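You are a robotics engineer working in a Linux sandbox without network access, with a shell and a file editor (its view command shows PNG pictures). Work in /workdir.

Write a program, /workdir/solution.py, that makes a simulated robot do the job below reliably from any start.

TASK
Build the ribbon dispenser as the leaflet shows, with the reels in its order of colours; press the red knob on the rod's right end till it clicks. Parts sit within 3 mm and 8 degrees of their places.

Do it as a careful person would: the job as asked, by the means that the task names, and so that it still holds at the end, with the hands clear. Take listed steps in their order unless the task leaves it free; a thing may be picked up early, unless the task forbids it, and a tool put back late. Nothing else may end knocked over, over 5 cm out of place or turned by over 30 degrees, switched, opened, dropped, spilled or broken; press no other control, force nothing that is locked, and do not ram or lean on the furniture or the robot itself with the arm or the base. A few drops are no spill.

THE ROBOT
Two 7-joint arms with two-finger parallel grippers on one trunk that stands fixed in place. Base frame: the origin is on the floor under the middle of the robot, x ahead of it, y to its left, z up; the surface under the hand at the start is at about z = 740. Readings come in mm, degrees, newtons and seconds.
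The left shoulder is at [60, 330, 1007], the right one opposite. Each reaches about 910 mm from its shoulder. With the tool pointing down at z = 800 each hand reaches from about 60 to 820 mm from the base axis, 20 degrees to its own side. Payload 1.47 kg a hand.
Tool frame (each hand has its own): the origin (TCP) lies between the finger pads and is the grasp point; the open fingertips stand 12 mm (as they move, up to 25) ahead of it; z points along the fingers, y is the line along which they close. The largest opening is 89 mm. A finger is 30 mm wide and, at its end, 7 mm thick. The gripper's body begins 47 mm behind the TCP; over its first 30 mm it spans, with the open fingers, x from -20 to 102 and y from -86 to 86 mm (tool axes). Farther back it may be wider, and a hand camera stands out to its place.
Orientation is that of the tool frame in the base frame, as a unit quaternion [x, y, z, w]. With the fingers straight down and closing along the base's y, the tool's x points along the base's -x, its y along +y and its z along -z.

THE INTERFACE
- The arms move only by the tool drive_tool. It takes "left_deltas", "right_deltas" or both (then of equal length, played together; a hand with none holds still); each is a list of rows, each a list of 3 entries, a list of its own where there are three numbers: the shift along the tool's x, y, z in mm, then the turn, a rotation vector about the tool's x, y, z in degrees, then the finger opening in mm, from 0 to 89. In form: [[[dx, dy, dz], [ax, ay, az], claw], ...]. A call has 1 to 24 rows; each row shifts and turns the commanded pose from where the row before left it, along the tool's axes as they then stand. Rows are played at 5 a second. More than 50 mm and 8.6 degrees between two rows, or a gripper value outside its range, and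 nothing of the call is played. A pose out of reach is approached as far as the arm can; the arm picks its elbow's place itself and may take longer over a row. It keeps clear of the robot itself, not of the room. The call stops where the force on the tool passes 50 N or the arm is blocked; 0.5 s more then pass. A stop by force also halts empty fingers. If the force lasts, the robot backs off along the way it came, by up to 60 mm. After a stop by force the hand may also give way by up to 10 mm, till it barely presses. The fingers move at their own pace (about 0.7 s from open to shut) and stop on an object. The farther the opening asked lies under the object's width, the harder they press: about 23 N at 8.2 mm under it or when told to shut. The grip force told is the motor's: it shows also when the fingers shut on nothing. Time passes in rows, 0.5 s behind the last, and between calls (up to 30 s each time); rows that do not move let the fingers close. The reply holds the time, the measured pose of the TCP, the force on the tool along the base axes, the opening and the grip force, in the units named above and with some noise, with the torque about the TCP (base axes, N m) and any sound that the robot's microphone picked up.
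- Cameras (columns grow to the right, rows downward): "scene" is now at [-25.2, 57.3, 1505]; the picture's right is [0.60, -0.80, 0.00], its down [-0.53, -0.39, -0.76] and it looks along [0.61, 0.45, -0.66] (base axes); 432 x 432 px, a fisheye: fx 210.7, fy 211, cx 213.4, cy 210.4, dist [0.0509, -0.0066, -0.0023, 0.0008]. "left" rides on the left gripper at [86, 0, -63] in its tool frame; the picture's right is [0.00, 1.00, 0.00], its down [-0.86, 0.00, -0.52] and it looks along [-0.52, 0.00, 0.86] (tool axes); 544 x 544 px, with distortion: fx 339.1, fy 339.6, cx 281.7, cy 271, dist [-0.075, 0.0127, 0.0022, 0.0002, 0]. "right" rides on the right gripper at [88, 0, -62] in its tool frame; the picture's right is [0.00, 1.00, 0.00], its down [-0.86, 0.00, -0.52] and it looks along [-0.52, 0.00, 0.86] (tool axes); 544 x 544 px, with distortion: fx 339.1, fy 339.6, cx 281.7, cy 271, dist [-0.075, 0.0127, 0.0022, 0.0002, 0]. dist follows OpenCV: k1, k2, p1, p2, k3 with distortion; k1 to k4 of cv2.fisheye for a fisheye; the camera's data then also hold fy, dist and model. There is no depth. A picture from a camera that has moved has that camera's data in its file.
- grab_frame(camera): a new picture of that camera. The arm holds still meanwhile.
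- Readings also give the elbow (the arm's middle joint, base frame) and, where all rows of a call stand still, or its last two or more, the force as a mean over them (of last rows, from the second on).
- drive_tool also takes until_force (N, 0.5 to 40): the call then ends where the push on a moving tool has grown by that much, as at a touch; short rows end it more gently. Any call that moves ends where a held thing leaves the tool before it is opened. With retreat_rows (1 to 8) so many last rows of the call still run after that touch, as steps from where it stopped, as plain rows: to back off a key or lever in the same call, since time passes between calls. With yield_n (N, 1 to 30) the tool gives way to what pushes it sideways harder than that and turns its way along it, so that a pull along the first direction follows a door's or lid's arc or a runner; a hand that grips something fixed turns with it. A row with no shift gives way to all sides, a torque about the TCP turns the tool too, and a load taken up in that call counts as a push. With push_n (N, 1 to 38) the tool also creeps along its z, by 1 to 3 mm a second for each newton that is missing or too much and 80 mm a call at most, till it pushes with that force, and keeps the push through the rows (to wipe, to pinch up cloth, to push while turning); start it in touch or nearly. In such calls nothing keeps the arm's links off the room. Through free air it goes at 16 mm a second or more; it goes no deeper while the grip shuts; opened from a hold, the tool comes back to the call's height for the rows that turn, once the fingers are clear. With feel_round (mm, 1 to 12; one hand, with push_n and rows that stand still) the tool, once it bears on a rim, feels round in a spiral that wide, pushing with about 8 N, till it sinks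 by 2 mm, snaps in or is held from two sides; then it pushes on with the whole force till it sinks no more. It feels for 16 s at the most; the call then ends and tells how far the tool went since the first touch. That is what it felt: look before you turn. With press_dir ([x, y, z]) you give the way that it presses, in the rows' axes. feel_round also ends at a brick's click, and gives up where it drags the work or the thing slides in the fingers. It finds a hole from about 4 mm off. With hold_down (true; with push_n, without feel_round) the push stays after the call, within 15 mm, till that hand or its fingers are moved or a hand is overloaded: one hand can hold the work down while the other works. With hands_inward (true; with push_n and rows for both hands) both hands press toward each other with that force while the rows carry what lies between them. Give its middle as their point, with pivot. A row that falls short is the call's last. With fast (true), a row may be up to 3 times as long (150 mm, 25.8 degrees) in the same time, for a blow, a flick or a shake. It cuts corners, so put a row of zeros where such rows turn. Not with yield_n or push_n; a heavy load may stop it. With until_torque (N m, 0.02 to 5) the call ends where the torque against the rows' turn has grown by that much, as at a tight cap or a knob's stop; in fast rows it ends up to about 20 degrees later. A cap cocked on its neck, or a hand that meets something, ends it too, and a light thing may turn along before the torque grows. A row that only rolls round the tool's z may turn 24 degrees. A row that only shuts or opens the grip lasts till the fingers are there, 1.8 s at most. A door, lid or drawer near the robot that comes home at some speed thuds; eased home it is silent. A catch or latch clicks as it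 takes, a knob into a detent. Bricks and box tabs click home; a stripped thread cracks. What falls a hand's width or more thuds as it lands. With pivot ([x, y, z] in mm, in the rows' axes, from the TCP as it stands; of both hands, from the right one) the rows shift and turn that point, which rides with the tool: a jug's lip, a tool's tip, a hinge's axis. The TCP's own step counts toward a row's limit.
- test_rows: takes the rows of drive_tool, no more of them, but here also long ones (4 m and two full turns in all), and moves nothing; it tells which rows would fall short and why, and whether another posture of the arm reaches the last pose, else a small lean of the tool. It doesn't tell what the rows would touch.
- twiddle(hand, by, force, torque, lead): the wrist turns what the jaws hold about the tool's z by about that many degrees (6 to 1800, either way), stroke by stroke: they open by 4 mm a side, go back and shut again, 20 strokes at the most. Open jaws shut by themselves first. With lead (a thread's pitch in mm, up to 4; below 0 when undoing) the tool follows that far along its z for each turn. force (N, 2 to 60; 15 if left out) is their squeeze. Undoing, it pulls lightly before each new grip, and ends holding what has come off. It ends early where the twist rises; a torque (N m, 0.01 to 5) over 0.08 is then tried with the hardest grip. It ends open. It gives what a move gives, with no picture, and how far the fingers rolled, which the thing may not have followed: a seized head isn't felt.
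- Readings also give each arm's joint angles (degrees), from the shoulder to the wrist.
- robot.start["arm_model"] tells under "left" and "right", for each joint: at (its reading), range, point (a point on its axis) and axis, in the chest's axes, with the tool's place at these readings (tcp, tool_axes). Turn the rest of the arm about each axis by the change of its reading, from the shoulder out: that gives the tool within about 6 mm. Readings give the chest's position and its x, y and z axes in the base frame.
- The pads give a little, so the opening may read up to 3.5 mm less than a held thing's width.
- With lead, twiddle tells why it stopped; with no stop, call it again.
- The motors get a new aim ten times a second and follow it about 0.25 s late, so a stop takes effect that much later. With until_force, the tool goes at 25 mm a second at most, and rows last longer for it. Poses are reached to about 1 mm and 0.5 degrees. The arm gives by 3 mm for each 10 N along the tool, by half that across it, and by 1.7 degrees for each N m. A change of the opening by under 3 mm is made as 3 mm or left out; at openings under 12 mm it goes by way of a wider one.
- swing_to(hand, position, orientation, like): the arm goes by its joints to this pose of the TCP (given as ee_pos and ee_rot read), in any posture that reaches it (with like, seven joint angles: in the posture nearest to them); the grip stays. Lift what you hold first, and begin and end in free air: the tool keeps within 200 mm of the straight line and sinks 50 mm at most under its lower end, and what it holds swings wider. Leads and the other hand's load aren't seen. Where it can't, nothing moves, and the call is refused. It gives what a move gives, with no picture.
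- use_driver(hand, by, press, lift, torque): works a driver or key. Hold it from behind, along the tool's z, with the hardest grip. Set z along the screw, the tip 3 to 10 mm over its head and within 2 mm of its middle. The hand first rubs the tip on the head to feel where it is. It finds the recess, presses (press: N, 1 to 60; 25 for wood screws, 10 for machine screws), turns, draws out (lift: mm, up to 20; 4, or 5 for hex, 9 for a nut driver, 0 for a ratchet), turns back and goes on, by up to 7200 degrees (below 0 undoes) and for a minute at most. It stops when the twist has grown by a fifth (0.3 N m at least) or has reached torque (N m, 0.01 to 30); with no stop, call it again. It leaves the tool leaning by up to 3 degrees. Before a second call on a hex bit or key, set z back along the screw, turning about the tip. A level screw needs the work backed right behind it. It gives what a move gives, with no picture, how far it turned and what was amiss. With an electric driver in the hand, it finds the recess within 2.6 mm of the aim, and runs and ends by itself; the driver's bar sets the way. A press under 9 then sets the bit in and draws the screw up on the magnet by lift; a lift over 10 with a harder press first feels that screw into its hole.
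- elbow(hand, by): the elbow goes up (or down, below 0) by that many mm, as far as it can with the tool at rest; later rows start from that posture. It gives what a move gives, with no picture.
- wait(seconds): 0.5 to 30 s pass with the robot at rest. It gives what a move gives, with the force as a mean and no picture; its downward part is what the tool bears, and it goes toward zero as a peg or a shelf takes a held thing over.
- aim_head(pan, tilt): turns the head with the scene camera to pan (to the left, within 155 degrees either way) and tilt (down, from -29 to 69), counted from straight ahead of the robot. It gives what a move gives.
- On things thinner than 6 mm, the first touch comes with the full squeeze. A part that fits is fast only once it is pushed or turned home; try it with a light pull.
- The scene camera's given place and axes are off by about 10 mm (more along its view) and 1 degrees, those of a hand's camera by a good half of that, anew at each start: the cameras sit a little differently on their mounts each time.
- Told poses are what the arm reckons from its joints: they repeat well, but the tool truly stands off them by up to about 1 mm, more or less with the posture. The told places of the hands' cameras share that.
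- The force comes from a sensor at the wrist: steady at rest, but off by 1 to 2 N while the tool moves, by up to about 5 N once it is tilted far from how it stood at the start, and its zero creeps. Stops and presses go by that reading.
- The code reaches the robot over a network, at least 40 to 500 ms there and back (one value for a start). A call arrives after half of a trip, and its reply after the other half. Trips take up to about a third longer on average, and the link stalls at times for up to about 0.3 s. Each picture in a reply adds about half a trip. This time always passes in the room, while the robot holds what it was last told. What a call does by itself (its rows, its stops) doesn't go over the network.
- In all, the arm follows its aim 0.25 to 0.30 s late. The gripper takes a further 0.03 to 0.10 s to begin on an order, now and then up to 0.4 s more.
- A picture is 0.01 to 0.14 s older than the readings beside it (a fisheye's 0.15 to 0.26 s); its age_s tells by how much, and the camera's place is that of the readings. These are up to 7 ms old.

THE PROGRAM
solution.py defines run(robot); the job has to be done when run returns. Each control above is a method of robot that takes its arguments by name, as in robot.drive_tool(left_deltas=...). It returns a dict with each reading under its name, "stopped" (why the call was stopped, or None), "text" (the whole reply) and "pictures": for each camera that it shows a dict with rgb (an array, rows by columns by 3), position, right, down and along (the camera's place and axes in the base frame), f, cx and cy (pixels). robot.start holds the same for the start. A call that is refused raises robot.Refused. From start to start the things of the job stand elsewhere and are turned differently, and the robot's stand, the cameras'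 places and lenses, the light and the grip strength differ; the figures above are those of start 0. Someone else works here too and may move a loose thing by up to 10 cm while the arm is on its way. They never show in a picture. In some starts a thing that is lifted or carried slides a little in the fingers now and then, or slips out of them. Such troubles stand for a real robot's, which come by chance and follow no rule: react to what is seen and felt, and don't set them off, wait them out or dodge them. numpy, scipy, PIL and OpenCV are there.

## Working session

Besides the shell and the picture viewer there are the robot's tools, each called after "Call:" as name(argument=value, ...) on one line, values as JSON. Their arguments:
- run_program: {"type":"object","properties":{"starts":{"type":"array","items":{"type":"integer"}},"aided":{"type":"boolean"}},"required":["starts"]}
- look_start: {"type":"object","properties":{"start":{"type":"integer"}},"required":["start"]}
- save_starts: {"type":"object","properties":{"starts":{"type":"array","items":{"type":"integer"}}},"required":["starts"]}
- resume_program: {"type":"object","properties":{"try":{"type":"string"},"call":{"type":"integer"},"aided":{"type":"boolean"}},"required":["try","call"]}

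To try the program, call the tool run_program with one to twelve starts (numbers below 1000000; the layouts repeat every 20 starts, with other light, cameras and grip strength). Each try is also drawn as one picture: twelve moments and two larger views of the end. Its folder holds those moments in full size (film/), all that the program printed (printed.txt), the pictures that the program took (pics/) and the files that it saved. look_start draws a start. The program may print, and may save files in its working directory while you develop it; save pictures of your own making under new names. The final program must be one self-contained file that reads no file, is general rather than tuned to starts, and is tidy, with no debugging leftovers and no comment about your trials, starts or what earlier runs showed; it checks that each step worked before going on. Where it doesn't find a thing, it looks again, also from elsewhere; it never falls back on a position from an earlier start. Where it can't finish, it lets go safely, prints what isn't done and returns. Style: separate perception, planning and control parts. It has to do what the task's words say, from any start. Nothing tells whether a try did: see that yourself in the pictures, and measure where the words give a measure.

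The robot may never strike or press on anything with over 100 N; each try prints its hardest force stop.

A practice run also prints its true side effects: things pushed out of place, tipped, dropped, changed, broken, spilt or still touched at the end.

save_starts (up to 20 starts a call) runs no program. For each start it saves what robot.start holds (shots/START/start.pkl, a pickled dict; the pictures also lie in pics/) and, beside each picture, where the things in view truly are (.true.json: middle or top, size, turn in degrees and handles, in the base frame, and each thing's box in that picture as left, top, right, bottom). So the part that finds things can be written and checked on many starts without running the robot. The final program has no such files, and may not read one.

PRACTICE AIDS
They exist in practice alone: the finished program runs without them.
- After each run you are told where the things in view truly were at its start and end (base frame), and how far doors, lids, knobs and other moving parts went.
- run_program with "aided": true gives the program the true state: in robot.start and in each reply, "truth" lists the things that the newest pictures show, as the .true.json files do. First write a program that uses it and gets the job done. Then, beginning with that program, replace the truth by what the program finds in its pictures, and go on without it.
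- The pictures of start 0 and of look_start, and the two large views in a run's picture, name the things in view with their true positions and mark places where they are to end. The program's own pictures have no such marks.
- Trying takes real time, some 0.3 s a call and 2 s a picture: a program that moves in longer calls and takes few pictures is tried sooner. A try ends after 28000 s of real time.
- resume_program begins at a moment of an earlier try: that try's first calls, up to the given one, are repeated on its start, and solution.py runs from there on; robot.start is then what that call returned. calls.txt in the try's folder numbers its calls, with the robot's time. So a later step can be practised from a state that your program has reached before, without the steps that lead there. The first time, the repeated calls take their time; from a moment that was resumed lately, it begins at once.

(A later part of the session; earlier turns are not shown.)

```bash
cd /workdir; cat src/d_*.py
```

```text
# ---------------------------------------------------------------------------
# Perception, second half: finding the things and keeping track of them
# ---------------------------------------------------------------------------

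CELL = 2.0                      # the mesh of maps of the table
LEAFLET_SLOPE = 60.0
ON_TABLE = (20, 20, 0, 0, 0, 10)
IN_SEAT = {"reel": (2, 0.7, 0.4, 0, 1.5, 2), "divider": (0.5, 0.5, 0.3, 0.5, 1.5, 1),
           "cheek": (0.5, 0.5, 0.3, 0.5, 1.5, 1), "rod": (5, 0.7, 0.5, 0, 0.4, 0.5),
           "knob": (2, 1, 0.5, 0, 2, 4), "bar": (5, 0.7, 0.5, 0, 0.4, 0.5)}
LOOSE = (2, 2, 2, 3, 3, 3)
HALF_TURN = turn(z=180)
COLOURS = ("red", "orange", "yellow", "green", "teal", "blue", "purple")
HUE_BORDERS = (10, 37, 80, 160, 202, 270, 330)
LEAST_AGREEMENT = {"board": 0.4, "cheek": 0.33, "divider": 0.33, "reel": 0.25, "rod": 0.18, "knob": 0.2, "bar": 0.25}


def is_brown(colour):
    hue, saturation, brightness = np.moveaxis(colour, -1, 0)
    return ((hue < 27) | (hue > 350)) & (saturation > 0.25) & (saturation < 0.75) & (brightness < 0.46)


def is_pale(colour):
    return (colour[..., 1] < 0.25) & (colour[..., 2] > 0.3)


def is_vivid(colour):
    return (colour[..., 1] > 0.66) & (colour[..., 2] > 0.18)


def colour_index(hue):
    return np.searchsorted(HUE_BORDERS, hue) % len(COLOURS)


def has_colour(colour, name):
    """Wood is near to orange and yellow in hue, so these have to be the more saturated."""
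    least = 0.68 if name in ("orange", "yellow") else 0.45
    return (colour_index(colour[..., 0]) == COLOURS.index(name)) & (colour[..., 1] > least) & (colour[..., 2] > 0.12)


def suits(colour, part):
    """Whether the part could have this colour. The rod's wood is a little redder than the table's."""
    if part.colour:
        return has_colour(colour, part.colour)
    if part.kind == "rod":
        return (np.abs(colour[..., 0] - 26) < 4) & (np.abs(colour[..., 1] - 0.57) < 0.12) & (colour[..., 2] > 0.35)
    return (colour[..., 1] < 0.3) & (colour[..., 2] > 0.2)


FEATURES = {
    "edges": edge_field,
    "brown": lambda image: is_brown(hsv(image))[..., None],
    "white": lambda image: is_pale(hsv(image))[..., None] - 0.5,
    "parts": lambda image: (is_vivid(hsv(image)) | is_pale(hsv(image)))[..., None],
}


def patch(x0, x1, y0, y1, weight):
    """Rows of x, y and value, which fill a rectangle and sum to the weight."""
    points = Box([x0, y0, 0], [x1, y1, 0]).lattice(1.0)
    points[:, 2] = weight / len(points)
    return points


def surround(x, y, weight, width=14.0):
    return np.vstack([patch(-x, x, y, y + width, weight * 0.35), patch(-x, x, -y - width, -y, weight * 0.35),
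                      patch(x, x + width, -y, y, weight * 0.15), patch(-x - width, -x, -y, y, weight * 0.15)])


def stencil(kind, seats):
    """How a board or holder with parts at these places looks from above: layers of height, feature and rows."""
    shape = SHAPES[kind]
    x, y, _ = shape.hull.high
    if kind == "board":
        top = shape.points[:, 2] == BOARD_TOP
        layers = [(BOARD_TOP, "edges", np.hstack([shape.points[top, :2], shape.tangents[top, :2] * 2 / top.sum()]))]
    else:
        layers = [(8.0, "brown", np.vstack([patch(-x, x, -y, y, 1), surround(x + 4, y + 4, -1)]))]
    spots = [(carry(pose, SHAPES[part].middle * [1, 0, 1]), SHAPES[part].hull.high)
             for part, pose in seats if part not in ("rod", "bar")]
    if spots:
        rows = [patch(at[0] - size[0], at[0] + size[0], at[1] - size[1] * 0.7, at[1] + size[1] * 0.7, 1 / len(spots))
                for at, size in spots]
        layers.append((spots[0][0][2] + 5, "parts", np.vstack(rows + [surround(x + 10, y + 20, -1)])))
    return layers


LEAFLET_STENCIL = [(0.0, "white", np.vstack([patch(-208, 208, 1, 11, 1), patch(-208, 208, -13, -1, -1),
                                             patch(-232, -214, 1, 11, -0.1), patch(214, 232, 1, 11, -0.1)]))]


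def scan(views, table, layers, yaws, count, apart_by=30.0):
    """The best places on the table for a stencil, as pairs of score and pose."""
    x, y = np.meshgrid(np.arange(130, 930, CELL), np.arange(-560, 900, CELL))
    reach = int(max(np.linalg.norm(rows[:, :2], axis=1).max() for _, _, rows in layers) / CELL) + 2
    maps = []
    for height, feature, _ in layers:
        grid = np.dstack([x, y, np.full(x.shape, table + height)])
        flats = [view.flatten(grid) for view in views]
        mean = sum(FEATURES[feature](image) * seen[..., None] for image, seen in flats)
        mean = mean / np.maximum(sum(seen * 1.0 for _, seen in flats), 1)[..., None]
        maps.append(np.pad(mean.astype(np.float32), ((reach, reach), (reach, reach), (0, 0))))
    best, best_yaw = np.full(x.shape, -np.inf), np.zeros(x.shape)
    for yaw in yaws:
        spin, score = turn(z=yaw)[:2, :2].T, 0.0
        for (_, feature, rows), seen in zip(layers, maps):
            values = rows[:, 2:]
            if feature == "edges":
                values = -doubled(unit(values @ spin)) * np.linalg.norm(values, axis=1, keepdims=True)
            cells = np.round(rows[:, :2] @ spin / CELL).astype(int) + reach
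            template = np.zeros((2 * reach + 1, 2 * reach + 1, values.shape[1]), np.float32)
            np.add.at(template, (cells[:, 1], cells[:, 0]), values)
            score = score + cv2.matchTemplate(seen, template, cv2.TM_CCORR)
        best_yaw[score > best] = yaw
        best = np.maximum(best, score)
    found = []
    for _ in range(count):
        cell = np.unravel_index(best.argmax(), best.shape)
        found.append((best[cell], shift(x[cell], y[cell]) @ turn(z=best_yaw[cell])))
        best[np.hypot(x - x[cell], y - y[cell]) < apart_by] = -np.inf
    return found


class Clue(Trace):
    """What a view shows of a lost part: its colour, and edges, as far as the other things don't account for them."""

    def __init__(self, view, part, others):
        self.view, self.shape = copy.copy(view), part.shape
        points, tangents = part.shape.edges(300 * UP)
        few = np.linspace(0, len(points) - 1, 70).astype(int)
        self.points, self.tangents = points[few], tangents[few]
        self.edges, self.colour = view.field.copy(), suits(hsv(view.balanced), part).astype(np.float32)
        for trace in traces_of([view], others, others):
            for pixel in np.round(trace.project()[1]).astype(int).tolist():
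                cv2.circle(self.edges, pixel, 3, (0, 0), -1)
            if trace.thing.colour == part.colour and trace.thing.kind in IN_SEAT:
                cv2.fillConvexPoly(self.colour, cv2.convexHull(trace.project()[1].astype(np.int32)), 0)

    def score(self, poses, scale):
        """How well the part would suit the picture at each of the poses, give or take so many mm."""
        if self.shape.flanks:
            poses = rolled(poses, self.view.eye - poses[:, :3, 3])
        self.view.field = cv2.GaussianBlur(self.edges, (0, 0), scale / 2) * (1 + scale / 5)
        colour = cv2.GaussianBlur(self.colour, (0, 0), scale / 2)
        return (pick(colour, self.view.project(carry_all(poses, self.shape.core[:40]))).mean(axis=1)
                + 2 * self.support(poses).mean(axis=1))


def strew(shape, points, chance):
    """Poses in which the shape covers the points: most of them level, on a face or upright, the rest anyhow."""
    count = len(points)
    sixes = np.zeros((count, 6))
    sixes[:, 4] = chance.choice([0, 90, -90] if shape.hull.high[0] < 50 else [0], count)
    poses = twists(chance.uniform(-180, 180, (count, 1)) * [0, 0, 0, 0, 0, 1]) @ twists(sixes)
    poses[::3, :3, :3] = Rotation.from_quat(chance.normal(size=(len(poses[::3]), 4))).as_matrix()
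    poses[:, :3, 3] = points - np.einsum("nij,nj->ni", poses[:, :3, :3], chance.choice(shape.core, count))
    return poses


def hunt(clues, points, floor):
    """The poses that suit the clues best. Guesses through the points are bettered by trial, in ever finer steps."""
    shape, chance = clues[0].shape, np.random.default_rng(0)
    middle, size = shift(*shape.middle), np.linalg.norm(shape.hull.high - shape.middle)

    def judge(poses, scale):
        poses[:, 2, 3] += np.maximum(floor - carry_all(poses, clues[0].points)[..., 2].min(axis=1), 0)
        return sum(clue.score(poses, scale) for clue in clues)

    poses = strew(shape, chance.choice(points, 12000), chance)
    scores = judge(poses, 8)
    for scale, count in ((8, 200), (6, 150), (5, 100), (4, 80), (3, 60), (3, 50), (2, 40), (2, 30), (1.5, 30), (1, 30)):
        poses = poses[np.argsort(-scores)[:count]]
        steps = chance.normal(size=(count, 40, 6)) * scale * np.repeat([0.6, 45 / size], 3)
        steps *= chance.choice([0, 0.5, 1, 4], steps.shape, p=[0.35, 0.3, 0.27, 0.08])
        steps[:, 0], steps[:, 1:4] = 0, 180 * np.eye(6)[3:]
        trials = poses[:, None] @ middle @ twists(steps.reshape(-1, 6)).reshape(count, -1, 4, 4) @ inverse(middle)
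        scores = judge(trials.reshape(-1, 4, 4), scale).reshape(count, -1)
        poses, scores = trials[np.arange(count), scores.argmax(axis=1)], scores.max(axis=1)
    return poses[np.argsort(-scores)]


class Scene:
    """What the robot knows of its cameras, the table and the things on it."""

    def __init__(self):
        self.mounts = {hand: Link(CAMERA_MOUNT, (8, 8, 10, 0.6, 0.6, 0.6)) for hand in HANDS}
        self.lenses = {hand: Lens() for hand in HANDS}
        self.fingers = [Thing("fingers", hand, np.eye(4), (0.05, 0.05, 0.2, 0, 0, 0)) for hand in HANDS]
        self.table = Thing("table", None, shift(z=740.0), (0, 0, 8, 0, 0, 0))
        self.things, self.leaflets = [], []
        self.first_views = []

    @property
    def height(self):
        return self.table.pose()[2, 3]

    def all_of(self, *kinds):
        return [thing for thing in self.things if thing.kind in kinds]

    def the(self, kind):
        return next(iter(self.all_of(kind)), None)

    def load(self, carrier):
        return [thing for thing in self.things if thing.parent is carrier]

    def settle(self, views, things, reaches=((5, 3), (2, 2)), also=()):
        """Fits the things to the views and tells for each how well it agrees with them."""
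        slack = [link for view in views for chain in view.tools.values() for link in chain[1:]]
        for stage in reaches:
            traces = traces_of(views, things, self.things)
            fit(traces, [thing.link for thing in things] + slack + list(also), stage)
        return {thing: agreement([trace for trace in traces if trace.thing is thing]) for thing in things}

    def best_views(self, views, thing, count):
        """The views that show most of a thing, near ones first."""
        def worth(view):
            points = carry(thing.pose(view.tools), thing.shape.core)
            return view.shows(points).mean() ** 3 / np.linalg.norm(points[0] - view.eye)

        return sorted(views, key=worth, reverse=True)[:count]

    def core_colours(self, views, thing):
        others = [other for other in self.things if other is not thing]
        found = [np.zeros((0, 3))]
        for view in views:
            points = carry(thing.pose(view.tools), thing.shape.core)
            seen = view.shows(points, others)
            if seen.any():
                found.append(view.colours(points[seen]))
        return np.vstack(found)

    def take_stock(self, views):
        """Finds all things afresh. Returns the kind of one that is missing, or None."""
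        self.things = []
        self.sight_cameras(views)
        for kind in ("board", *SEATS):
            if not self.find(views, kind):
                return kind
        self.calibrate(views)
        self.learn_colours(views)
        self.find_leaflets(views)
        if len(self.all_of("cheek")) != 2:
            return "pair of cheeks"
        return None if len({reel.colour for reel in self.all_of("reel")} - {None}) == 5 else "colour of each reel"

    # The cameras

    def sight_cameras(self, views):
        """Finds roughly how each camera sits on its hand, from the open fingers."""
        for fingers in self.fingers:
            own, mount = [view for view in views if view.hand == fingers.parent], self.mounts[fingers.parent]
            sweep(traces_of(own[:2], [fingers], []), mount, (21, 21, 28, 0, 0, 0), (1.5, 1.5, 2.5, 1, 1, 1))
            fit(traces_of(own, [fingers], []), [mount], (5, 4, 3, 2))

    def calibrate(self, views):
        """Fits cameras, table and things to all views at once."""
        self.first_views = views
        cameras = [*self.mounts.values(), *self.lenses.values(), self.table.link]
        self.settle(views, self.things + self.fingers, ((8, 6, 5, 4), (4, 4, 3, 3)), cameras)
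        self.tell_ends(views)
        sharp = [thing for thing in self.things if thing.kind not in SEATS]
        holders = [holder.link for holder in self.all_of(*SEATS)]
        return self.settle(views, sharp + self.fingers, ((3, 3, 2, 2, 2),), cameras + holders)

    # The board and the holders

    def find(self, views, kind):
        """Finds the board or a holder, with what it carries. Tells whether it is there."""
        carrier = self.the(kind)
        new = carrier is None
        if new:
            carrier = Thing(kind, self.table, np.eye(4), ON_TABLE)
            self.things += [carrier] + [Thing(kinds[0], carrier, pose, IN_SEAT[kinds[0]])
                                        for kinds, pose in SEATS.get(kind, [])]
        load, before = self.load(carrier), carrier.link
        layers = stencil(kind, [(part.kind, part.link.mean) for part in load])
        yaws = np.arange(0, 180 if new and kind != "board" else 360, 4.0)
        tries = []
        for score, pose in scan(views, self.height, layers, yaws, 3):
            if score < 0.3 or tries and score < 0.7 * tries[0][2]:
                break
            for flip in (np.eye(4), shift(y=2 * SLOT_Y) @ HALF_TURN) if kind == "board" else (np.eye(4),):
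                carrier.put(self.table, pose @ flip, ON_TABLE)
                tries.append((self.home_in(self.best_views(views, carrier, 3), carrier), carrier.link, score))
        share, carrier.link, _ = max(tries, key=lambda entry: entry[0] + entry[2], default=(0, before, 0))
        if share < 0.25:
            carrier.link = before
            if new:
                self.things = [thing for thing in self.things if thing not in [carrier] + load]
            return False
        if new:
            self.tell_parts(self.best_views(views, carrier, 4), carrier)
        return True

    def home_in(self, views, carrier, span=9.0):
        """Brings a roughly known carrier and its load on to the edges. Tells the agreement."""
        shares = []
        group = [carrier] + self.load(carrier)
        sweep(traces_of(views, group, self.things), carrier.link, (span, span, 0, 0, 0, 4), (1.5, 1.5, 1, 1, 1, 1))
        for view in views:
            start = carrier.link.pose
            traces = traces_of([view], group, self.things)
            fit(traces, [carrier.link], (6, 4, 3, 2))
            shares.append((agreement(traces), carrier.link.pose))
            carrier.link.pose = start
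        share, carrier.link.pose = max(shares, key=lambda entry: entry[0])
        return share

    def tell_parts(self, views, holder):
        """Finds out by their colours which kind of part each seat holds, and where the cheeks' arms are."""
        def share(part, test):
            return test(self.core_colours(views, part)).sum()

        for part in self.load(holder):
            if part.kind == "divider" and share(part, is_vivid) > share(part, is_pale):
                part.kind, part.shape = "cheek", SHAPES["cheek"]
                self.choose_way(part, lambda: share(part, is_vivid))
            elif part.kind == "bar":
                self.choose_way(holder, lambda: share(part, is_pale))

    @staticmethod
    def choose_way(thing, merit):
        """Turns a thing round if that has more merit."""
        links = [Link(pose, thing.link.spread) for pose in (thing.link.pose, thing.link.pose @ HALF_TURN)]
        merits = []
        for thing.link in links:
            merits.append(merit())
        thing.link = links[int(np.argmax(merits))]

    def tell_ends(self, views):
        """Finds out at which end the rod has its head, and as far as can be seen the knob its bore."""
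        rod, knob = self.the("rod"), self.the("knob")

        def merit(part):
            sweep(traces_of(views, [part], self.things), part.link, (12, 0, 0, 0, 0, 0), (1, 1, 1, 1, 1, 1))
            return self.settle(views, [part])[part]

        self.choose_way(rod, lambda: merit(rod))
        self.choose_way(knob, lambda: merit(knob))

    def tell_bore(self, view, knob):
        """Turns the knob round if the face that it shows to the camera is not the one that was expected."""
        pose = knob.pose(view.tools)
        eye = carry(inverse(pose), view.eye)
        x = KNOB_HALF * np.sign(eye[0])
        middle = view.colours(carry(pose, np.vstack([circle(x, radius)[::6] for radius in (1.5, 3, 4.5)])))[:, 2]
        rim = view.colours(carry(pose, circle(x, 6.7)[::6]))[:, 2]
        if (np.percentile(middle, 20) / np.median(rim) < 0.8) != (x < 0):
            knob.put(knob.parent, knob.link.pose @ HALF_TURN, knob.link.spread)

    def learn_colours(self, views):
        for part in self.all_of("reel", "cheek", "knob"):
            colours = self.core_colours(views, part)
            hues = colours[is_vivid(colours), 0]
            if len(hues):
                part.colour = COLOURS[np.bincount(colour_index(hues)).argmax()]

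    # Keeping track

    def has_its_colour(self, views, part):
        """Whether a part has the right colour, if the views show enough of it to tell."""
        colours = self.core_colours(views, part)
        return len(colours) <= 20 or part.kind in ("board", "rod") or suits(colours, part).mean() > 0.25

    def confirms(self, views, part, share):
        """Whether a fitted part has both the edges and the colour that it should have."""
        return share > LEAST_AGREEMENT[part.kind] and self.has_its_colour(views, part)

    def follow(self, views, carrier):
        """Fits a carrier and its load anew, if they are still near where they were. Tells whether they are."""
        group = [carrier] + self.load(carrier)
        before = [thing.link.pose for thing in group]
        for span in (0.0, 15.0):
            carrier.put(self.table, before[0], ON_TABLE)
            if span:
                self.home_in(views, carrier, span)
            fit(traces_of(views, group, self.things), [carrier.link], (6, 4))
            self.settle(views, group, ((3, 2, 2),))
            if agreement(traces_of(views, group, self.things)) > 0.45:
                return True
            for thing, pose in zip(group, before):
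                thing.link.pose = pose
        return False

    def sees(self, views, part):
        """Fits a part closely, and if that fails a little farther off. Tells whether it is there."""
        before = part.link
        part.link = copy.copy(before)
        if self.confirms(views, part, self.settle(views, [part], ((5, 4, 3), (2, 2)))[part]):
            return True
        part.link = copy.copy(before)
        level = np.sqrt(np.maximum(1 - part.pose(views[0].tools)[2, :3] ** 2, 0))
        sweep(traces_of(views, [part], self.things), part.link, np.r_[6 * level, 0, 0, 0], (0.8, 0.8, 0.8, 1, 1, 1))
        part.link.mean = part.link.pose
        if self.confirms(views, part, self.settle(views, [part], ((3, 2), (2, 2)))[part] - 0.1):
            return True
        part.link = before
        return False

    def gauge(self, views, part):
        """Measures how a part sits between the fingers, where it may have slid. Tells whether that worked."""
        before, loose, tries = part.link, part.link.spread > 1.5, []
        down = -part.pose(views[0].tools)[2, :3]
        for span, sunk in ((3.0, 0), (9.0, 6), (9.0, 18)):
            part.put(part.parent, before.pose @ shift(*sunk * down * loose[:3]), before.spread)
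            spans, steps = loose * np.array([span] * 3 + [span * 1.7] * 3), np.array([1.0] * 3 + [1.5] * 3)
            if part.shape.hull.high[0] > 50:
                spans[3:], steps[3:] = spans[3:] / 3, steps[3:] / 3
            sweep(traces_of(views, [part], self.things), part.link, spans, steps * (1.3 if sunk else 1))
            part.link.mean = part.link.pose
            share = self.settle(views, [part], ((4, 3), (2, 2)))[part]
            if not sunk and self.confirms(views, part, share - 0.25):
                return True
            if self.confirms(views, part, share):
                tries.append((share - (0.03 if sunk else 0), part.link))
        part.link = max(tries, key=lambda entry: entry[0], default=(0, before))[1]
        return bool(tries)

    def fresh_colour(self, clues, part, spot, reach):
        """Points about a spot at which the views show a part's colour, where the first views did not."""
        def share(points, masks):
            pixels = [view.project(points.reshape(-1, 100, 3)) for view, _ in masks]
            hits = sum(pick(mask, at) for (_, mask), at in zip(masks, pixels))
            seen = sum(pick(np.ones_like(mask), at) for (_, mask), at in zip(masks, pixels))
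            return (hits / np.maximum(seen, 2.5)).ravel()

        chance = np.random.default_rng(0)
        points = chance.normal(size=(300000, 3)) * [reach, reach, 25]
        points = np.column_stack([spot[:2] + points[:, :2], self.height + np.abs(points[:, 2])])
        now = share(points, [(clue.view, clue.colour) for clue in clues])
        best = np.argsort(-now)[:20000]
        points, now = points[best], now[best]
        before = share(points, [(view, suits(hsv(view.balanced), part).astype(np.float32)) for view in self.first_views])
        for carrier in self.all_of(*SEATS):
            before[carrier.shape.hull.at(carrier.pose()).gap(points * [1, 1, 0] + self.height * UP) < 25] = 0
        return points[np.argsort(before - now)[:500]]

    def seek(self, views, part, spot, reach):
        """Looks for a part that may lie anyhow, about so far from a spot. Leaves it at the likeliest pose, and tells
        whether that is sure."""
        others = [thing for thing in self.things if thing is not part]
        clues = [Clue(view, part, others) for view in views]
        tries, tried = [], []
        for pose in hunt(clues, self.fresh_colour(clues, part, spot, reach), self.height):
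            core = carry(pose, part.shape.core)
            if len(tried) < 6 and all(known.query(core)[0].max() > 4 for known in tried):
                tried.append(cKDTree(core))
                part.put(self.table, inverse(self.table.pose()) @ pose, LOOSE)
                near = self.best_views(views, part, 4)
                share = self.settle(near, [part], ((4, 3), (3, 2, 2)))[part]
                merit = np.mean([clue.score(part.pose()[None], 1.0) for clue in clues])
                tries.append((share + merit, self.confirms(near, part, share - 0.12), part.link.pose))
        _, sure, pose = max(tries, key=lambda entry: entry[0])
        part.put(self.table, rolled(pose, UP) if part.shape.flanks else pose, LOOSE)
        return sure

    def bare(self, points):
        """Whether one of the first views showed bare wood at these points on the table."""
        wood = np.zeros(len(points), bool)
        for view in self.first_views:
            hue, saturation, brightness = view.colours(points).T
            wood |= (view.shows(points) & (np.abs(hue - 33) < 8) & (np.abs(saturation - 0.48) < 0.17)
                     & (brightness > 0.25))
        return wood

    # The leaflets

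    def find_leaflets(self, views):
        """Finds the sheets that lean at the back by their lower edges."""
        found = scan(views, self.height, LEAFLET_STENCIL, np.arange(-120, -59, 1.0), 2, apart_by=400.0)
        self.leaflets = [self.table.pose() @ pose @ turn(x=LEAFLET_SLOPE) for score, pose in found if score > 0.06]

    def read_order(self):
        """The reels from left to right, as a leaflet's last panel shows them from above; None if none is read."""
        reels = self.all_of("reel")
        x, y = np.meshgrid(np.arange(65.0, 215.0), np.arange(20.0, 85.0))
        readings = []
        for leaflet, view in itertools.product(self.leaflets, self.first_views):
            image, seen = view.flatten(carry(leaflet, np.dstack([x, y, np.zeros(x.shape)])))
            spots = []
            for reel in reels:
                cover = cv2.blur((has_colour(hsv(image), reel.colour) & seen) * 1.0, (9, 25))
                best = cover >= cover.max() - 0.05
                spots.append((np.median(x[best]), cover.max()))
            places, covers = np.array(spots).T
            gaps = np.diff(np.sort(places))
            if covers.min() > 0.5 and np.ptp(gaps) < 0.4 * gaps.mean():
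                readings.append((covers.min(), np.argsort(places)))
        return [reels[i] for i in max(readings, key=lambda entry: entry[0])[1]] if readings else None
```

```bash
cd /workdir; ls runs | tail -14; for s in 42 47; do echo "#### $s"; grep -E "DROP|seek|grasp .* knob|hand_on|search|leave|cannot|short|drag|set_down|STOP [^d]" runs/020_start$s/log.txt | awk '/DROP knob/{f=1} f' | cut -c1-210 | head -50; done
```

```text
019_start39
019_start40
020_start41
020_start42
020_start43
020_start44
020_start45
020_start46
020_start47
020_start48
020_start49
020_start50
020_start51
020_start52
#### 42
#### 47
```

```bash
cd /workdir; for s in 42 47; do echo "#### $s"; grep -n -E "DROP|== |SLIP" runs/020_start$s/log.txt | cut -c1-100 | tail -42; done
```

```text
#### 42
520:[551 907] == set_down real 1643 cpu 118
549:[615 1000] == fetch reel real 1776 cpu 141
580:[646 1063] == inspect real 1871 cpu 154
586:[656 1082] == fetch rod real 1888 cpu 156
606:[675 1111] DROP rod
607:[675 1120] SLIPPED left [493. 282. 808.] dev drop
608:[675 1120] == recover rod real 1924 cpu 160
609:[675 1120] == set_down real 1924 cpu 160
619:[691 1145] == inspect real 1955 cpu 165
625:[701 1167] == fetch rod real 1979 cpu 167
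679:[758 1236] == fetch knob real 2102 cpu 177
699:[772 1270] == hand_on knob real 2147 cpu 186
700:[772 1270] == recover knob real 2152 cpu 188
701:[772 1270] == set_down real 2152 cpu 188
714:[794 1312] == fetch knob real 2220 cpu 202
756:[832 1391] == recover knob real 2329 cpu 224
764:[849 1415] == fetch knob real 2357 cpu 228
796:[878 1470] == recover knob real 2421 cpu 239
804:[895 1492] == fetch knob real 2446 cpu 243
826:[914 1536] == hand_on knob real 2499 cpu 252
827:[914 1536] == recover knob real 2505 cpu 254
828:[914 1536] == set_down real 2505 cpu 254
841:[936 1577] == fetch knob real 2567 cpu 268
864:[957 1615] == hand_on knob real 2601 cpu 269
865:[957 1615] == recover knob real 2603 cpu 271
866:[957 1615] == set_down real 2603 cpu 271
879:[978 1655] == fetch knob real 2674 cpu 285
913:[1008 1706] == hand_on knob real 2731 cpu 289
914:[1008 1706] == recover knob real 2732 cpu 290
915:[1008 1706] == set_down real 2732 cpu 290
928:[1028 1742] == fetch knob real 2793 cpu 303
953:[1050 1780] == hand_on knob real 2832 cpu 304
954:[1050 1780] == recover knob real 2834 cpu 306
955:[1050 1780] == set_down real 2834 cpu 306
987:[1117 1885] == fetch knob real 2964 cpu 334
998:[1126 1906] == recover knob real 2979 cpu 335
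1006:[1140 1924] == fetch knob real 2999 cpu 339
1028:[1160 1959] == hand_on knob real 3033 cpu 340
1029:[1160 1959] == recover knob real 3035 cpu 341
1030:[1160 1959] == set_down real 3035 cpu 341
1043:[1180 1999] == fetch knob real 3095 cpu 355
1090:[1233 2092] == leave real 3194 cpu 366
#### 47
732:[780 1580] == fetch knob real 2400 cpu 283
836:[915 1833] == recover knob real 2810 cpu 311
837:[915 1833] == set_down real 2810 cpu 311
850:[941 1900] == fetch knob real 2888 cpu 327
873:[960 1940] == hand_on knob real 2923 cpu 328
874:[960 1940] == recover knob real 2925 cpu 330
875:[960 1940] == set_down real 2925 cpu 330
888:[986 2003] == fetch knob real 3006 cpu 346
993:[1112 2231] == recover knob real 3387 cpu 367
994:[1112 2231] == set_down real 3387 cpu 367
1007:[1137 2294] == fetch knob real 3467 cpu 381
1029:[1154 2331] == hand_on knob real 3501 cpu 383
1030:[1154 2331] == recover knob real 3502 cpu 384
1031:[1154 2331] == set_down real 3502 cpu 384
1044:[1180 2393] == fetch knob real 3584 cpu 399
1068:[1200 2432] == hand_on knob real 3622 cpu 399
1069:[1200 2432] == recover knob real 3623 cpu 401
1070:[1200 2432] == set_down real 3623 cpu 401
1083:[1221 2479] == fetch knob real 3681 cpu 414
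1172:[1330 2686] == recover knob real 4005 cpu 432
1173:[1330 2686] == set_down real 4005 cpu 432
1207:[1401 2828] == fetch knob real 4178 cpu 462
1213:[1404 2839] == recover knob real 4188 cpu 462
1221:[1420 2866] == fetch knob real 4215 cpu 465
1255:[1451 2923] == hand_on knob real 4276 cpu 467
1256:[1451 2923] == recover knob real 4278 cpu 468
1257:[1451 2923] == set_down real 4278 cpu 468
1292:[1522 3056] == fetch knob real 4423 cpu 496
1297:[1525 3064] == recover knob real 4433 cpu 499
1305:[1539 3089] == fetch knob real 4454 cpu 503
1369:[1596 3177] == recover knob real 4539 cpu 514
1395:[1655 3274] == fetch knob real 4636 cpu 533
1397:[1655 3274] == drag knob real 4680 cpu 575
1403:[1660 3321] == recover knob real 4726 cpu 595
1412:[1675 3345] == fetch knob real 4749 cpu 601
1413:[1675 3345] == drag knob real 4782 cpu 633
1418:[1681 3392] == recover knob real 4835 cpu 649
1451:[1755 3523] == fetch knob real 4971 cpu 672
1454:[1755 3523] == drag knob real 5013 cpu 714
1460:[1760 3570] == recover knob real 5059 cpu 734
1469:[1775 3594] == fetch knob real 5082 cpu 740
1470:[1775 3594] == leave real 5115 cpu 772
```

```bash
cd /workdir; sed -n 679,830p runs/020_start42/log.txt | cut -c1-200
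```

```text
[758 1236] == fetch knob real 2102 cpu 177
[758 1236] grasp right knob  cost 61.3 tilt 15 w 22 29 hold [  8.  -0.  19.   0.   0. 180.]
[758 1236] grasp left knob rescue cost 15.4 tilt 15 w 22 28 hold [ -3.   6.  24.   1.  23. 178.]
[758 1236] grasp left knob rescue cost 15.4 tilt 15 w 22 28 hold [ -3.   6.  24.   1.  23. 178.]
[759 1248]   r 13  p [ 370.4 -420.5  980.5] e [ 0.4 -0.5  0.4  0.3  0.  -0.2] F [ 0.1  1.1 -0.3] w 88.8 
[762 1256]   l 26  p [312.2   3.7 850.9] e [ 0.2 -0.3 -0.1  0.1  0.1  0. ] F [ 0.2  -0.03 -0.83] w 88.8 
[763 1256] follow [763] rod holder True [291.   -3.4 740.1] yaw -78.4 moved [ 0.67 -0.73  0.97] agree 0.47 slack [-0.   -0.02  0.06  0.01 -0.    0.  ]
[763 1256] sees [763] knob True [-0.22  0.88 -0.06 -0.    0.62 -0.94] agree 0.74
[763 1256] bore 763 [ 1. -0. -0.]
[764 1259]   l 7 {'until_force': 4.0} p [299.    0.7 802.3] e [-0.4 -0.1  0.2 -0.  -0.1 -0.1] F [ 0.4 -0.3 -0.8] w 27.5 
[765 1259] follow [765] rod holder True [290.8  -2.8 740.1] yaw -79.6 moved [-0.58 -0.1  -1.23] agree 0.53 slack [-0.    0.01 -0.03  0.01 -0.02 -0.01]
[765 1259] sees [765] knob True [ 0.03  1.07 -0.02 -0.    1.08  0.16] agree 0.76
[766 1261]   l 3 {'until_force': 4.0} p [295.4   0.1 786.2] e [ 0.1 -0.3 -0.1 -0.1  0.3 -0.1] F [ 0.1 -0.1 -0.7] w 27.5 
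[767 1261] follow [767] rod holder True [290.8  -3.3 740.1] yaw -79.7 moved [ 0.51 -0.07 -0.08] agree 0.51 slack [ 0.   -0.02  0.08  0.01 -0.02 -0.01]
[767 1261] sees [767] knob True [ 0.04  1.12 -0.04 -0.    0.57  0.01] agree 0.72
[768 1262]   l 2 {'until_force': 4.0} p [294.5   0.7 783.5] e [-0.   0.7  0.1 -0.1 -0.2  0. ] F [-0.1  0.2 -0.8] w 27.5 
[769 1264]   l 3  p [294.3  -0.4 784. ] e [-0.2 -0.9  0.5 -0.  -0.1  0. ] F [ 0.15  0.33 -0.24] w 21.2 
[770 1266]   l 10  p [294.7  -0.5 791.7] e [ 0.3 -0.4 -0.1  0.1 -0.1 -0. ] F [-0.21  0.01 -0.79] w 21.2 
[771 1269]   l 10  p [294.4  -0.2 805.7] e [-0.2  0.2 -0.  -0.1  0.   0. ] F [ 0.05 -0.02 -0.7 ] w 21.2 
[772 1270]   l 3  p [295.   -0.1 822. ] e [ 0.5  0.2  0.3 -0.   0.   0. ] F [-0.1  0.  -0.7] w 21.2 
[772 1270] == hand_on knob real 2147 cpu 186
[772 1270] == recover knob real 2152 cpu 188
[772 1270] == set_down real 2152 cpu 188
[773 1273]   r 2  p [ 370.9 -420.   981. ] e [ 0.9  0.   0.9  0.  -0.2  0.2] F [ 0.2  0.8 -0.3] w 88.8 
[775 1287]   l 14  p [345.4 144.  805. ] e [-0.6  0.3 -0.3 -0.   0.   0. ] F [ 0.07 -0.21 -1.27] w 21.2 
[776 1290]   l 10 {'until_force': 3} p [345.5 142.7 775.7] e [-0.1 -1.2  3.4 -0.   0.   0. ] F [-0.3  0.3 -0.2] w 21.2 STOP stopped in row 10 (left hand): the force on the tool changed by as muc
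[777 1291]   l 3  p [345.5 142.7 775.7] e [-0.  -0.4  0.  -0.   0.   0. ] F [-0.23  0.12 -0.63] w 33.2 
[778 1293]   l 6  p [358.4 144.3 824.1] e [-0.1 -0.   0.1  0.1 -0.1 -0. ] F [-0.3 -0.1 -0.8] w 33.2 
[779 1294]   r 2  p [ 369.9 -419.6  979.9] e [-0.1  0.4 -0.2  0.  -0.2 -0.1] F [ 0.   0.6 -0.4] w 88.8 
[781 1296]   l 5  p [344.4  91.1 920.1] e [ 0.1  0.3  0.1 -0.1  0.1 -0.2] F [-0.52  0.03 -0.62] w 88.8 
[784 1299]   l 12  p [294.4 121.5 919.9] e [ 0.2 -0.4 -0.1  0.2 -0.2  0.3] F [-0.27  0.08 -0.83] w 88.8 
[787 1303]   l 9  p [370.1 420.5 979.8] e [ 0.1  0.5 -0.3 -0.1  0.1  0.1] F [-0.3 -0.1 -0.8] w 88.8 
[790 1309]   r 18  p [324.3 184.6 919.7] e [ 0.7 -0.1 -0.3  0.1  0.   0.1] F [-0.23  1.5  -0.13] w 88.8 
[793 1312]   r 12  p [291.2 135.5 920.4] e [-0.   0.1  0.4 -0.1 -0.1 -0.2] F [-0.18  1.05 -0.24] w 88.8 
[794 1312] seek [782, 786, 791, 794] knob red True [345.2 141.3 750.7] x [ 0.23  0.08 -0.97] z [0.91 0.33 0.24] agree 0.32 truth [345. 141. 751.]
[794 1312] == fetch knob real 2220 cpu 202
[794 1312] grasp left knob rescue cost 10.0 tilt 0 w 22 36 hold [-27.   0.   6.   0. -76.   0.]
[794 1312] grasp left knob rescue cost 10.0 tilt 0 w 22 36 hold [-27.   0.   6.   0. -76.   0.]
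[795 1319]   r 16  p [ 369.5 -421.3  981.6] e [-0.5 -1.3  1.5  0.  -0.2  0. ] F [-0.3  0.9 -0.3] w 88.8 
[797 1323]   l 10  p [344.2 141.  848. ] e [-0.3 -0.  -0.5 -0.1 -0.   0. ] F [-0.26 -0.43 -0.69] w 88.8 
[798 1323] sees [798] knob True [ 0.56  0.54  0.28 -0.27 -1.92 -0.53] agree 0.25
[798 1323] bore 798 [-0.3 -0.1  1. ]
[799 1324]   l 2  p [345.2 141.  848. ] e [ 0.7 -0.  -0.5 -0.   0.   0. ] F [-0.5  0.1 -0.7] w 88.8 
[799 1324] grasp left knob rescue cost 10.2 tilt 1 w 22 36 hold [21.  0.  7.  0. 74.  0.]
[802 1331]   l 25  p [345.8 143.2 841.8] e [-0.   0.1 -0.5  0.1  0.  -0.2] F [-0.46  0.13 -0.77] w 88.8 
[803 1331] sees [803] knob True [ 0.07  1.09  0.1   0.01 -0.26  0.13] agree 0.22
[803 1331] bore 803 [-0.3 -0.1  1. ]
[804 1334]   l 6 {'until_force': 4.0} p [346.8 142.2 792.5] e [ 0.1  0.6 -0.2 -0.3 -0.1 -0. ] F [-0.3  0.  -0.7] w 35.7 
[805 1334] sees [805] knob True [-0.22  1.71 -1.22 -0.01  0.68 -0.57] agree 0.25
[806 1336]   l 3 {'until_force': 4.0} p [345.3 140.7 774.5] e [ 0.   0.1 -0.3  0.3 -0.4  0.2] F [-0.3  0.  -0.6] w 35.7 
[807 1336] sees [807] knob True [-0.48  0.49 -0.31  0.02  0.26 -1.87] agree 0.30
[808 1337]   l 4  p [343.6 141.4 841.6] e [-0.5 -0.2 -0.1 -0.1  0.4 -0.1] F [-0.4 -0.1 -0.6] w 35.7 
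[808 1337] grasp left knob rescue cost 17.3 tilt 6 w 22 36 hold [ 21.   3.   6. -26.  72. -19.]
[810 1345]   l 7  p [340.  129.3 838.8] e [ 0.2 -0.1  0.2 -0.2 -0.1 -0. ] F [-0.66  0.3  -0.56] w 88.8 
[811 1345] sees [811] knob True [-0.16 -0.19  0.43 -0.01 -0.46 -0.56] agree 0.31
[811 1345] bore 811 [-0.3 -0.   1. ]
[812 1348]   l 6 {'until_force': 4.0} p [343.9 139.1 791. ] e [-0.1  0.5 -0.4  0.5 -0.  -0.2] F [-0.8  0.2 -0.5] w 36.3 
[813 1348] sees [813] knob False [-0.16 -0.19  0.43 -0.01 -0.46 -0.56] agree 0.20
[814 1349]   l 3  p [343.7 133.8 840.4] e [ 0.3 -0.5  0.7 -0.   0.1  0.3] F [-0.7  0.5 -0.7] w 36.3 
[814 1349] grasp left knob rescue cost 17.9 tilt 1 w 22 36 hold [ 21.   2.   7. 101.  18. 137.]
[816 1360]   l 24  p [344.3 141.5 840.3] e [-0.4  0.2  0.2  0.3  0.2  0. ] F [-0.42  0.02 -0.39] w 88.4 
[818 1361] sees [818] knob True [ 0.12 -0.37  0.78 -0.08  0.23  0.51] agree 0.32
[818 1361] bore 818 [-0.3 -0.1  1. ]
[819 1364]   l 6 {'until_force': 4.0} p [345.2 141.4 791.7] e [ 0.6  0.   0.2 -0.   0.1  0.2] F [-0.5  0.1 -0.4] w 35.9 
[820 1364] sees [820] knob True [ 0.39 -0.22  1.67 -0.05 -1.09  1.8 ] agree 0.25
[821 1366]   l 3 {'until_force': 4.0} p [346.5 142.  773.6] e [ 0.3  0.2 -0.3  0.2 -0.3  0. ] F [-0.4  0.  -0.6] w 35.9 
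[822 1366] sees [822] knob True [-0.96  0.4   0.46  0.03  0.13 -0.34] agree 0.27
[823 1367]   l 4  p [348.3 138.9 841.1] e [ 0.4  0.3  0.3 -0.   0.   0.1] F [-0.4  0.4 -0.5] w 35.9 
[823 1367] grasp left knob rescue cost 21.7 tilt 9 w 22 36 hold [21. -3.  5. 25. 75. 20.]
[826 1385]   l 31  p [337.2 149.3 837.6] e [ 0.1 -1.1 -0.1  0.2  0.2 -0.3] F [-0.42 -0.21 -0.94] w 88.4 
[827 1385] sees [827] knob True [-0.3  -0.04  0.61  0.01  0.32 -1.12] agree 0.23
[827 1385] bore 827 [-0.3 -0.1  1. ]
[828 1388]   l 6 {'until_force': 4.0} p [342.1 146.4 789.5] e [-0.4  0.3 -0.2 -0.1 -0.2 -0.1] F [-0.4 -0.5 -1. ] w 35.9 
[829 1388] sees [829] knob True [-0.62  0.57  0.04 -0.04  0.63 -1.1 ] agree 0.22
[830 1390]   l 3 {'until_force': 4.0} p [344.2 142.8 771.6] e [-0.3 -0.4 -0.1  0.2  0.  -0. ] F [-0.6 -0.2 -0.8] w 35.9 
[831 1390] sees [831] knob False [-0.62  0.57  0.04 -0.04  0.63 -1.1 ] agree 0.17
[832 1391]   l 4  p [336.  150.8 837.3] e [ 0.4 -0.2 -0.4 -0.1 -0.1  0.4] F [-0.5 -0.4 -1. ] w 35.9 
[832 1391] == recover knob real 2329 cpu 224
[833 1392]   r 2  p [ 370.  -419.3  980.6] e [ 0.   0.7  0.5 -0.1 -0.2 -0.1] F [-0.4  0.9  0.1] w 88.8 
[835 1397]   l 20  p [353.1  91.6 920.5] e [ 0.3 -0.1  0.5 -0.  -0.  -0.3] F [-0.34 -0.23 -0.88] w 88.8 
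[839 1402]   l 12  p [301.5 122.8 919.2] e [-0.7  0.7 -0.8  0.  -0.1  0.1] F [-0.6  -0.17 -0.57] w 88.8 
[842 1406]   l 9  p [370.  420.3 980.4] e [ 0.   0.3  0.3  0.1 -0.1  0.1] F [-0.5 -0.4 -0.7] w 88.8 
[845 1412]   r 18  p [333.  186.6 921.4] e [ 1.1  0.8  1.4  0.1 -0.2  0.2] F [-0.52  1.42  0.5 ] w 88.8 
[848 1415]   r 12  p [299.9 136.5 919.8] e [ 1.  -0.4 -0.2 -0.3  0.2 -0. ] F [-0.55  0.83  0.36] w 88.8 
[849 1415] seek [837, 841, 846, 849] knob red True [345.1 141.  750.8] x [ 0.21  0.1  -0.97] z [0.88 0.42 0.24] agree 0.38 truth [345. 141. 751.]
[849 1415] == fetch knob real 2357 cpu 228
[849 1415] grasp left knob rescue cost 12.1 tilt 13 w 22 36 hold [-28.   2.   0. -59. -73.  56.]
[849 1415] grasp left knob rescue cost 12.1 tilt 13 w 22 36 hold [-28.   2.   0. -59. -73.  56.]
[850 1423]   r 16  p [ 369.2 -420.6  980.1] e [-0.8 -0.6 -0.   0.1  0.2  0.3] F [-0.5  0.7  0.2] w 88.8 
[852 1427]   l 10  p [322.9 135.7 846.6] e [-0.2 -1.2  0.4 -0.2  0.2  0.1] F [-0.66 -0.58 -0.78] w 88.8 
[853 1427] sees [853] knob True [ 0.16  0.15 -0.29 -0.11 -0.93  0.9 ] agree 0.33
[853 1427] bore 853 [-0.2 -0.1  1. ]
[854 1428]   l 2  p [323.3 136.8 846.4] e [ 0.2 -0.1  0.2 -0.2  0.2  0.1] F [-0.9 -0.1 -0.3] w 88.8 
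[854 1428] grasp left knob rescue cost 16.5 tilt 7 w 22 36 hold [  21.   -3.    5.  -98.   33. -124.]
[856 1432]   l 9  p [336.6 148.1 841.7] e [-0.1  0.5 -0.3 -0.1 -0.3 -0.3] F [-0.6  -0.41 -0.59] w 88.8 
[858 1434] sees [858] knob True [-0.07  0.03  0.69  0.08  0.73 -0.04] agree 0.29
[858 1434] bore 858 [-0.2 -0.1  1. ]
[859 1437]   l 6 {'until_force': 4.0} p [341.4 144.7 793.7] e [ 0.1  0.2  0.4 -0.   0.  -0.3] F [-0.4 -0.3 -0.7] w 35.7 
[860 1437] sees [860] knob False [-0.07  0.03  0.69  0.08  0.73 -0.04] agree 0.13
[861 1438]   l 3 {'until_force': 4.0} p [343.3 143.3 775.1] e [ 0.1 -0.1 -0.4  0.1  0.1  0.2] F [-0.3 -0.4 -0.8] w 35.7 
[862 1438] sees [862] knob False [-0.07  0.03  0.69  0.08  0.73 -0.04] agree 0.13
[863 1440]   l 2 {'until_force': 4.0} p [343.5 143.4 772.6] e [-0.   0.2  0.  -0.1  0.2  0.2] F [-0.5 -0.4 -0.5] w 35.7 
[864 1441]   l 3  p [343.5 143.4 772.6] e [-0.   0.1  0.  -0.   0.   0.1] F [-0.41 -0.39 -0.64] w 26.5 
[865 1442]   l 3  p [343.5 143.4 772.6] e [-0.  0.  0. -0.  0.  0.] F [-0.41 -0.43 -0.67] w 36.3 
[866 1444]   l 3  p [338.7 146.4 822.5] e [ 0.3 -0.1  0.3 -0.   0.   0. ] F [-0.5 -0.4 -0.7] w 36.3 
[866 1444] grasp left knob rescue cost 17.7 tilt 15 w 22 36 hold [22. -2.  1. 60. 72. 55.]
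[869 1455]   l 33  p [322.2 137.2 839.5] e [-0.4 -0.3 -0.2 -0.2 -0.  -0.2] F [-0.71  0.04 -0.54] w 88.8 
[870 1455] sees [870] knob True [ 0.55  0.9   0.36  0.02 -0.29 -1.24] agree 0.41
[870 1455] bore 870 [-0.2 -0.1  1. ]
[871 1458]   l 7 {'until_force': 4.0} p [335.1 139.4 790.9] e [-0.4 -0.4  0.1 -0.   0.2  0.1] F [-0.7  0.1 -0.4] w 35.7 
[872 1458] sees [872] knob True [ 1.35  0.12  0.53  0.04 -1.66  0.43] agree 0.47
[873 1460]   l 3 {'until_force': 4.0} p [339.7 140.6 776.7] e [-0.1  0.2  0.3 -0.1  0.  -0.2] F [-0.7 -0.1 -0.5] w 35.7 
[874 1460] sees [874] knob True [ 1.86 -0.7   0.51 -0.06  1.41  0.15] agree 0.41
[875 1461]   l 4  p [325.6 138.  841.3] e [-0.2 -0.1 -0.6 -0.1  0.  -0.1] F [-0.7  0.3 -0.2] w 35.7 
[875 1461] grasp left knob rescue cost 19.8 tilt 14 w 22 36 hold [ 22.   3.   2. -49.  74. -43.]
[877 1470]   l 23  p [332.7 122.4 841.6] e [ 0.5 -0.  -0.   0.1  0.1  0.2] F [-0.86  0.48 -0.25] w 88.8 
[878 1470] sees [878] knob False [ 1.86 -0.7   0.51 -0.06  1.41  0.15] agree 0.10
[878 1470] == recover knob real 2421 cpu 239
[879 1472]   r 2  p [ 369.4 -419.2  980. ] e [-0.6  0.8 -0.1  0.1  0.1  0. ] F [-0.2  1.1  0.3] w 88.8 
[881 1474]   l 11  p [350.1  93.4 919.8] e [ 0.1 -0.1 -0.2 -0.  -0.   0.1] F [-0.49  0.06 -0.79] w 88.8 
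[885 1479]   l 12  p [299.3 123.7 920. ] e [-0.1 -0.2  0.   0.3  0.1 -0.4] F [-0.36  0.04 -0.53] w 88.8 
[888 1483]   l 9  p [371.1 419.8 981.4] e [ 1.1 -0.2  1.3 -0.3  0.   0.2] F [-0.4 -0.3 -0.4] w 88.8 
[891 1489]   r 18  p [326.9 187.4 918.5] e [-1.9 -0.1 -1.5 -0.2 -0.4 -0.2] F [-0.41  1.39  0.21] w 88.8 
[894 1492]   r 12  p [295.9 138.1 919.4] e [-0.3 -0.2 -0.6 -0.3 -0.1 -0. ] F [-0.37  0.93  0.38] w 88.8 
[895 1492] seek [883, 887, 892, 895] knob red True [344.9 140.7 750.8] x [ 0.21  0.08 -0.97] z [0.92 0.33 0.23] agree 0.36 truth [345. 140. 751.]
[895 1492] == fetch knob real 2446 cpu 243
[895 1492] grasp left knob rescue cost 16.6 tilt 11 w 22 36 hold [-28.  -2.   1. -86. -56.  97.]
[895 1492] grasp left knob rescue cost 16.6 tilt 11 w 22 36 hold [-28.  -2.   1. -86. -56.  97.]
[896 1502]   r 16  p [ 372.1 -420.8  980.7] e [ 2.1 -0.8  0.6  0.2 -0.1 -0.4] F [-0.4  1.   0.4] w 88.8 
[898 1507]   l 12  p [333.  126.2 846.3] e [ 0.5  0.1 -0.5  0.2 -0.1  0. ] F [-0.71  0.18 -0.44] w 88.8 
[899 1507] sees [899] knob True [ 0.21 -0.25 -0.31  0.01 -0.57  0.07] agree 0.22
[899 1507] bore 899 [-0.2 -0.1  1. ]
[900 1508]   l 2  p [333.  126.2 846.3] e [ 0.5  0.1 -0.5  0.2 -0.1  0. ] F [-1.   0.5 -0.1] w 88.8 
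[900 1508] grasp left knob rescue cost 22.4 tilt 40 w 22 36 hold [ 21.   0.  13.  56.   0. 171.]
[902 1520]   l 23  p [394.  158.4 828.5] e [-0.1  0.1  0.4  0.3 -0.   0.2] F [-0.35 -0.74 -0.91] w 88.8 
[904 1521] sees [904] knob True [-0.06  0.11 -0.42  0.05 -0.34 -0.01] agree 0.30
[904 1521] bore 904 [-0.2 -0.1  1. ]
[905 1524]   l 6 {'until_force': 4.0} p [364.7 147.4 790.7] e [-0.1 -0.2  0.  -0.1 -0.1  0.2] F [-0.5 -1.  -0.9] w 35.9 
[906 1524] sees [906] knob True [ 0.32  1.24 -0.8   0.03  0.78  0.49] agree 0.25
[907 1526]   l 3 {'until_force': 4.0} p [353.3 142.2 776.7] e [ 0.3  0.3 -0.3 -0.1  0.2 -0.3] F [-0.2 -0.3 -0.8] w 35.9 
[908 1526] sees [908] knob True [ 0.58  1.77  0.89 -0.66  0.89  0.15] agree 0.29
[909 1527]   l 2  p [352.8 140.9 775.5] e [-0.1 -0.3  0.2 -0.1 -0.2  0.1] F [-0.4 -0.9 -1. ] w 35.9 
[910 1528]   l 2 {'until_force': 4.0} p [352.8 141.  775.4] e [-0.1 -0.2  0.1 -0.1 -0.2  0.1] F [-0.5 -0.9 -1. ] w 35.9 
[911 1530]   l 3  p [352.8 141.  775.4] e [-0.  -0.1  0.  -0.  -0.   0. ] F [-0.5  -0.81 -0.91] w 19.1 
[912 1533]   l 10  p [353.3 141.3 782.5] e [ 0.5  0.3 -0.9 -0.  -0.   0. ] F [-0.56 -0.94 -0.89] w 19.1 
[913 1535]   l 10  p [352.4 141.7 796.9] e [-0.8  0.5  0.1 -0.  -0.   0. ] F [-0.52 -0.95 -1.03] w 19.1 
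[914 1536]   l 3  p [352.9 140.8 812.9] e [ 0.3 -0.8  0.  -0.  -0.   0. ] F [-0.7 -0.9 -1. ] w 19.1 
[914 1536] == hand_on knob real 2499 cpu 252
[914 1536] == recover knob real 2505 cpu 254
[914 1536] == set_down real 2505 cpu 254
[915 1539]   r 2  p [ 370.5 -419.6  980.7] e [ 0.5  0.4  0.6  0.2 -0.1  0.2] F [-0.2  0.7  0.3] w 88.8 
[917 1550]   l 3  p [346.9 141.6 805.9] e [ 0.1 -0.6 -0.3 -0.  -0.   0. ] F [-0.48 -0.96 -0.96] w 19.1 
```

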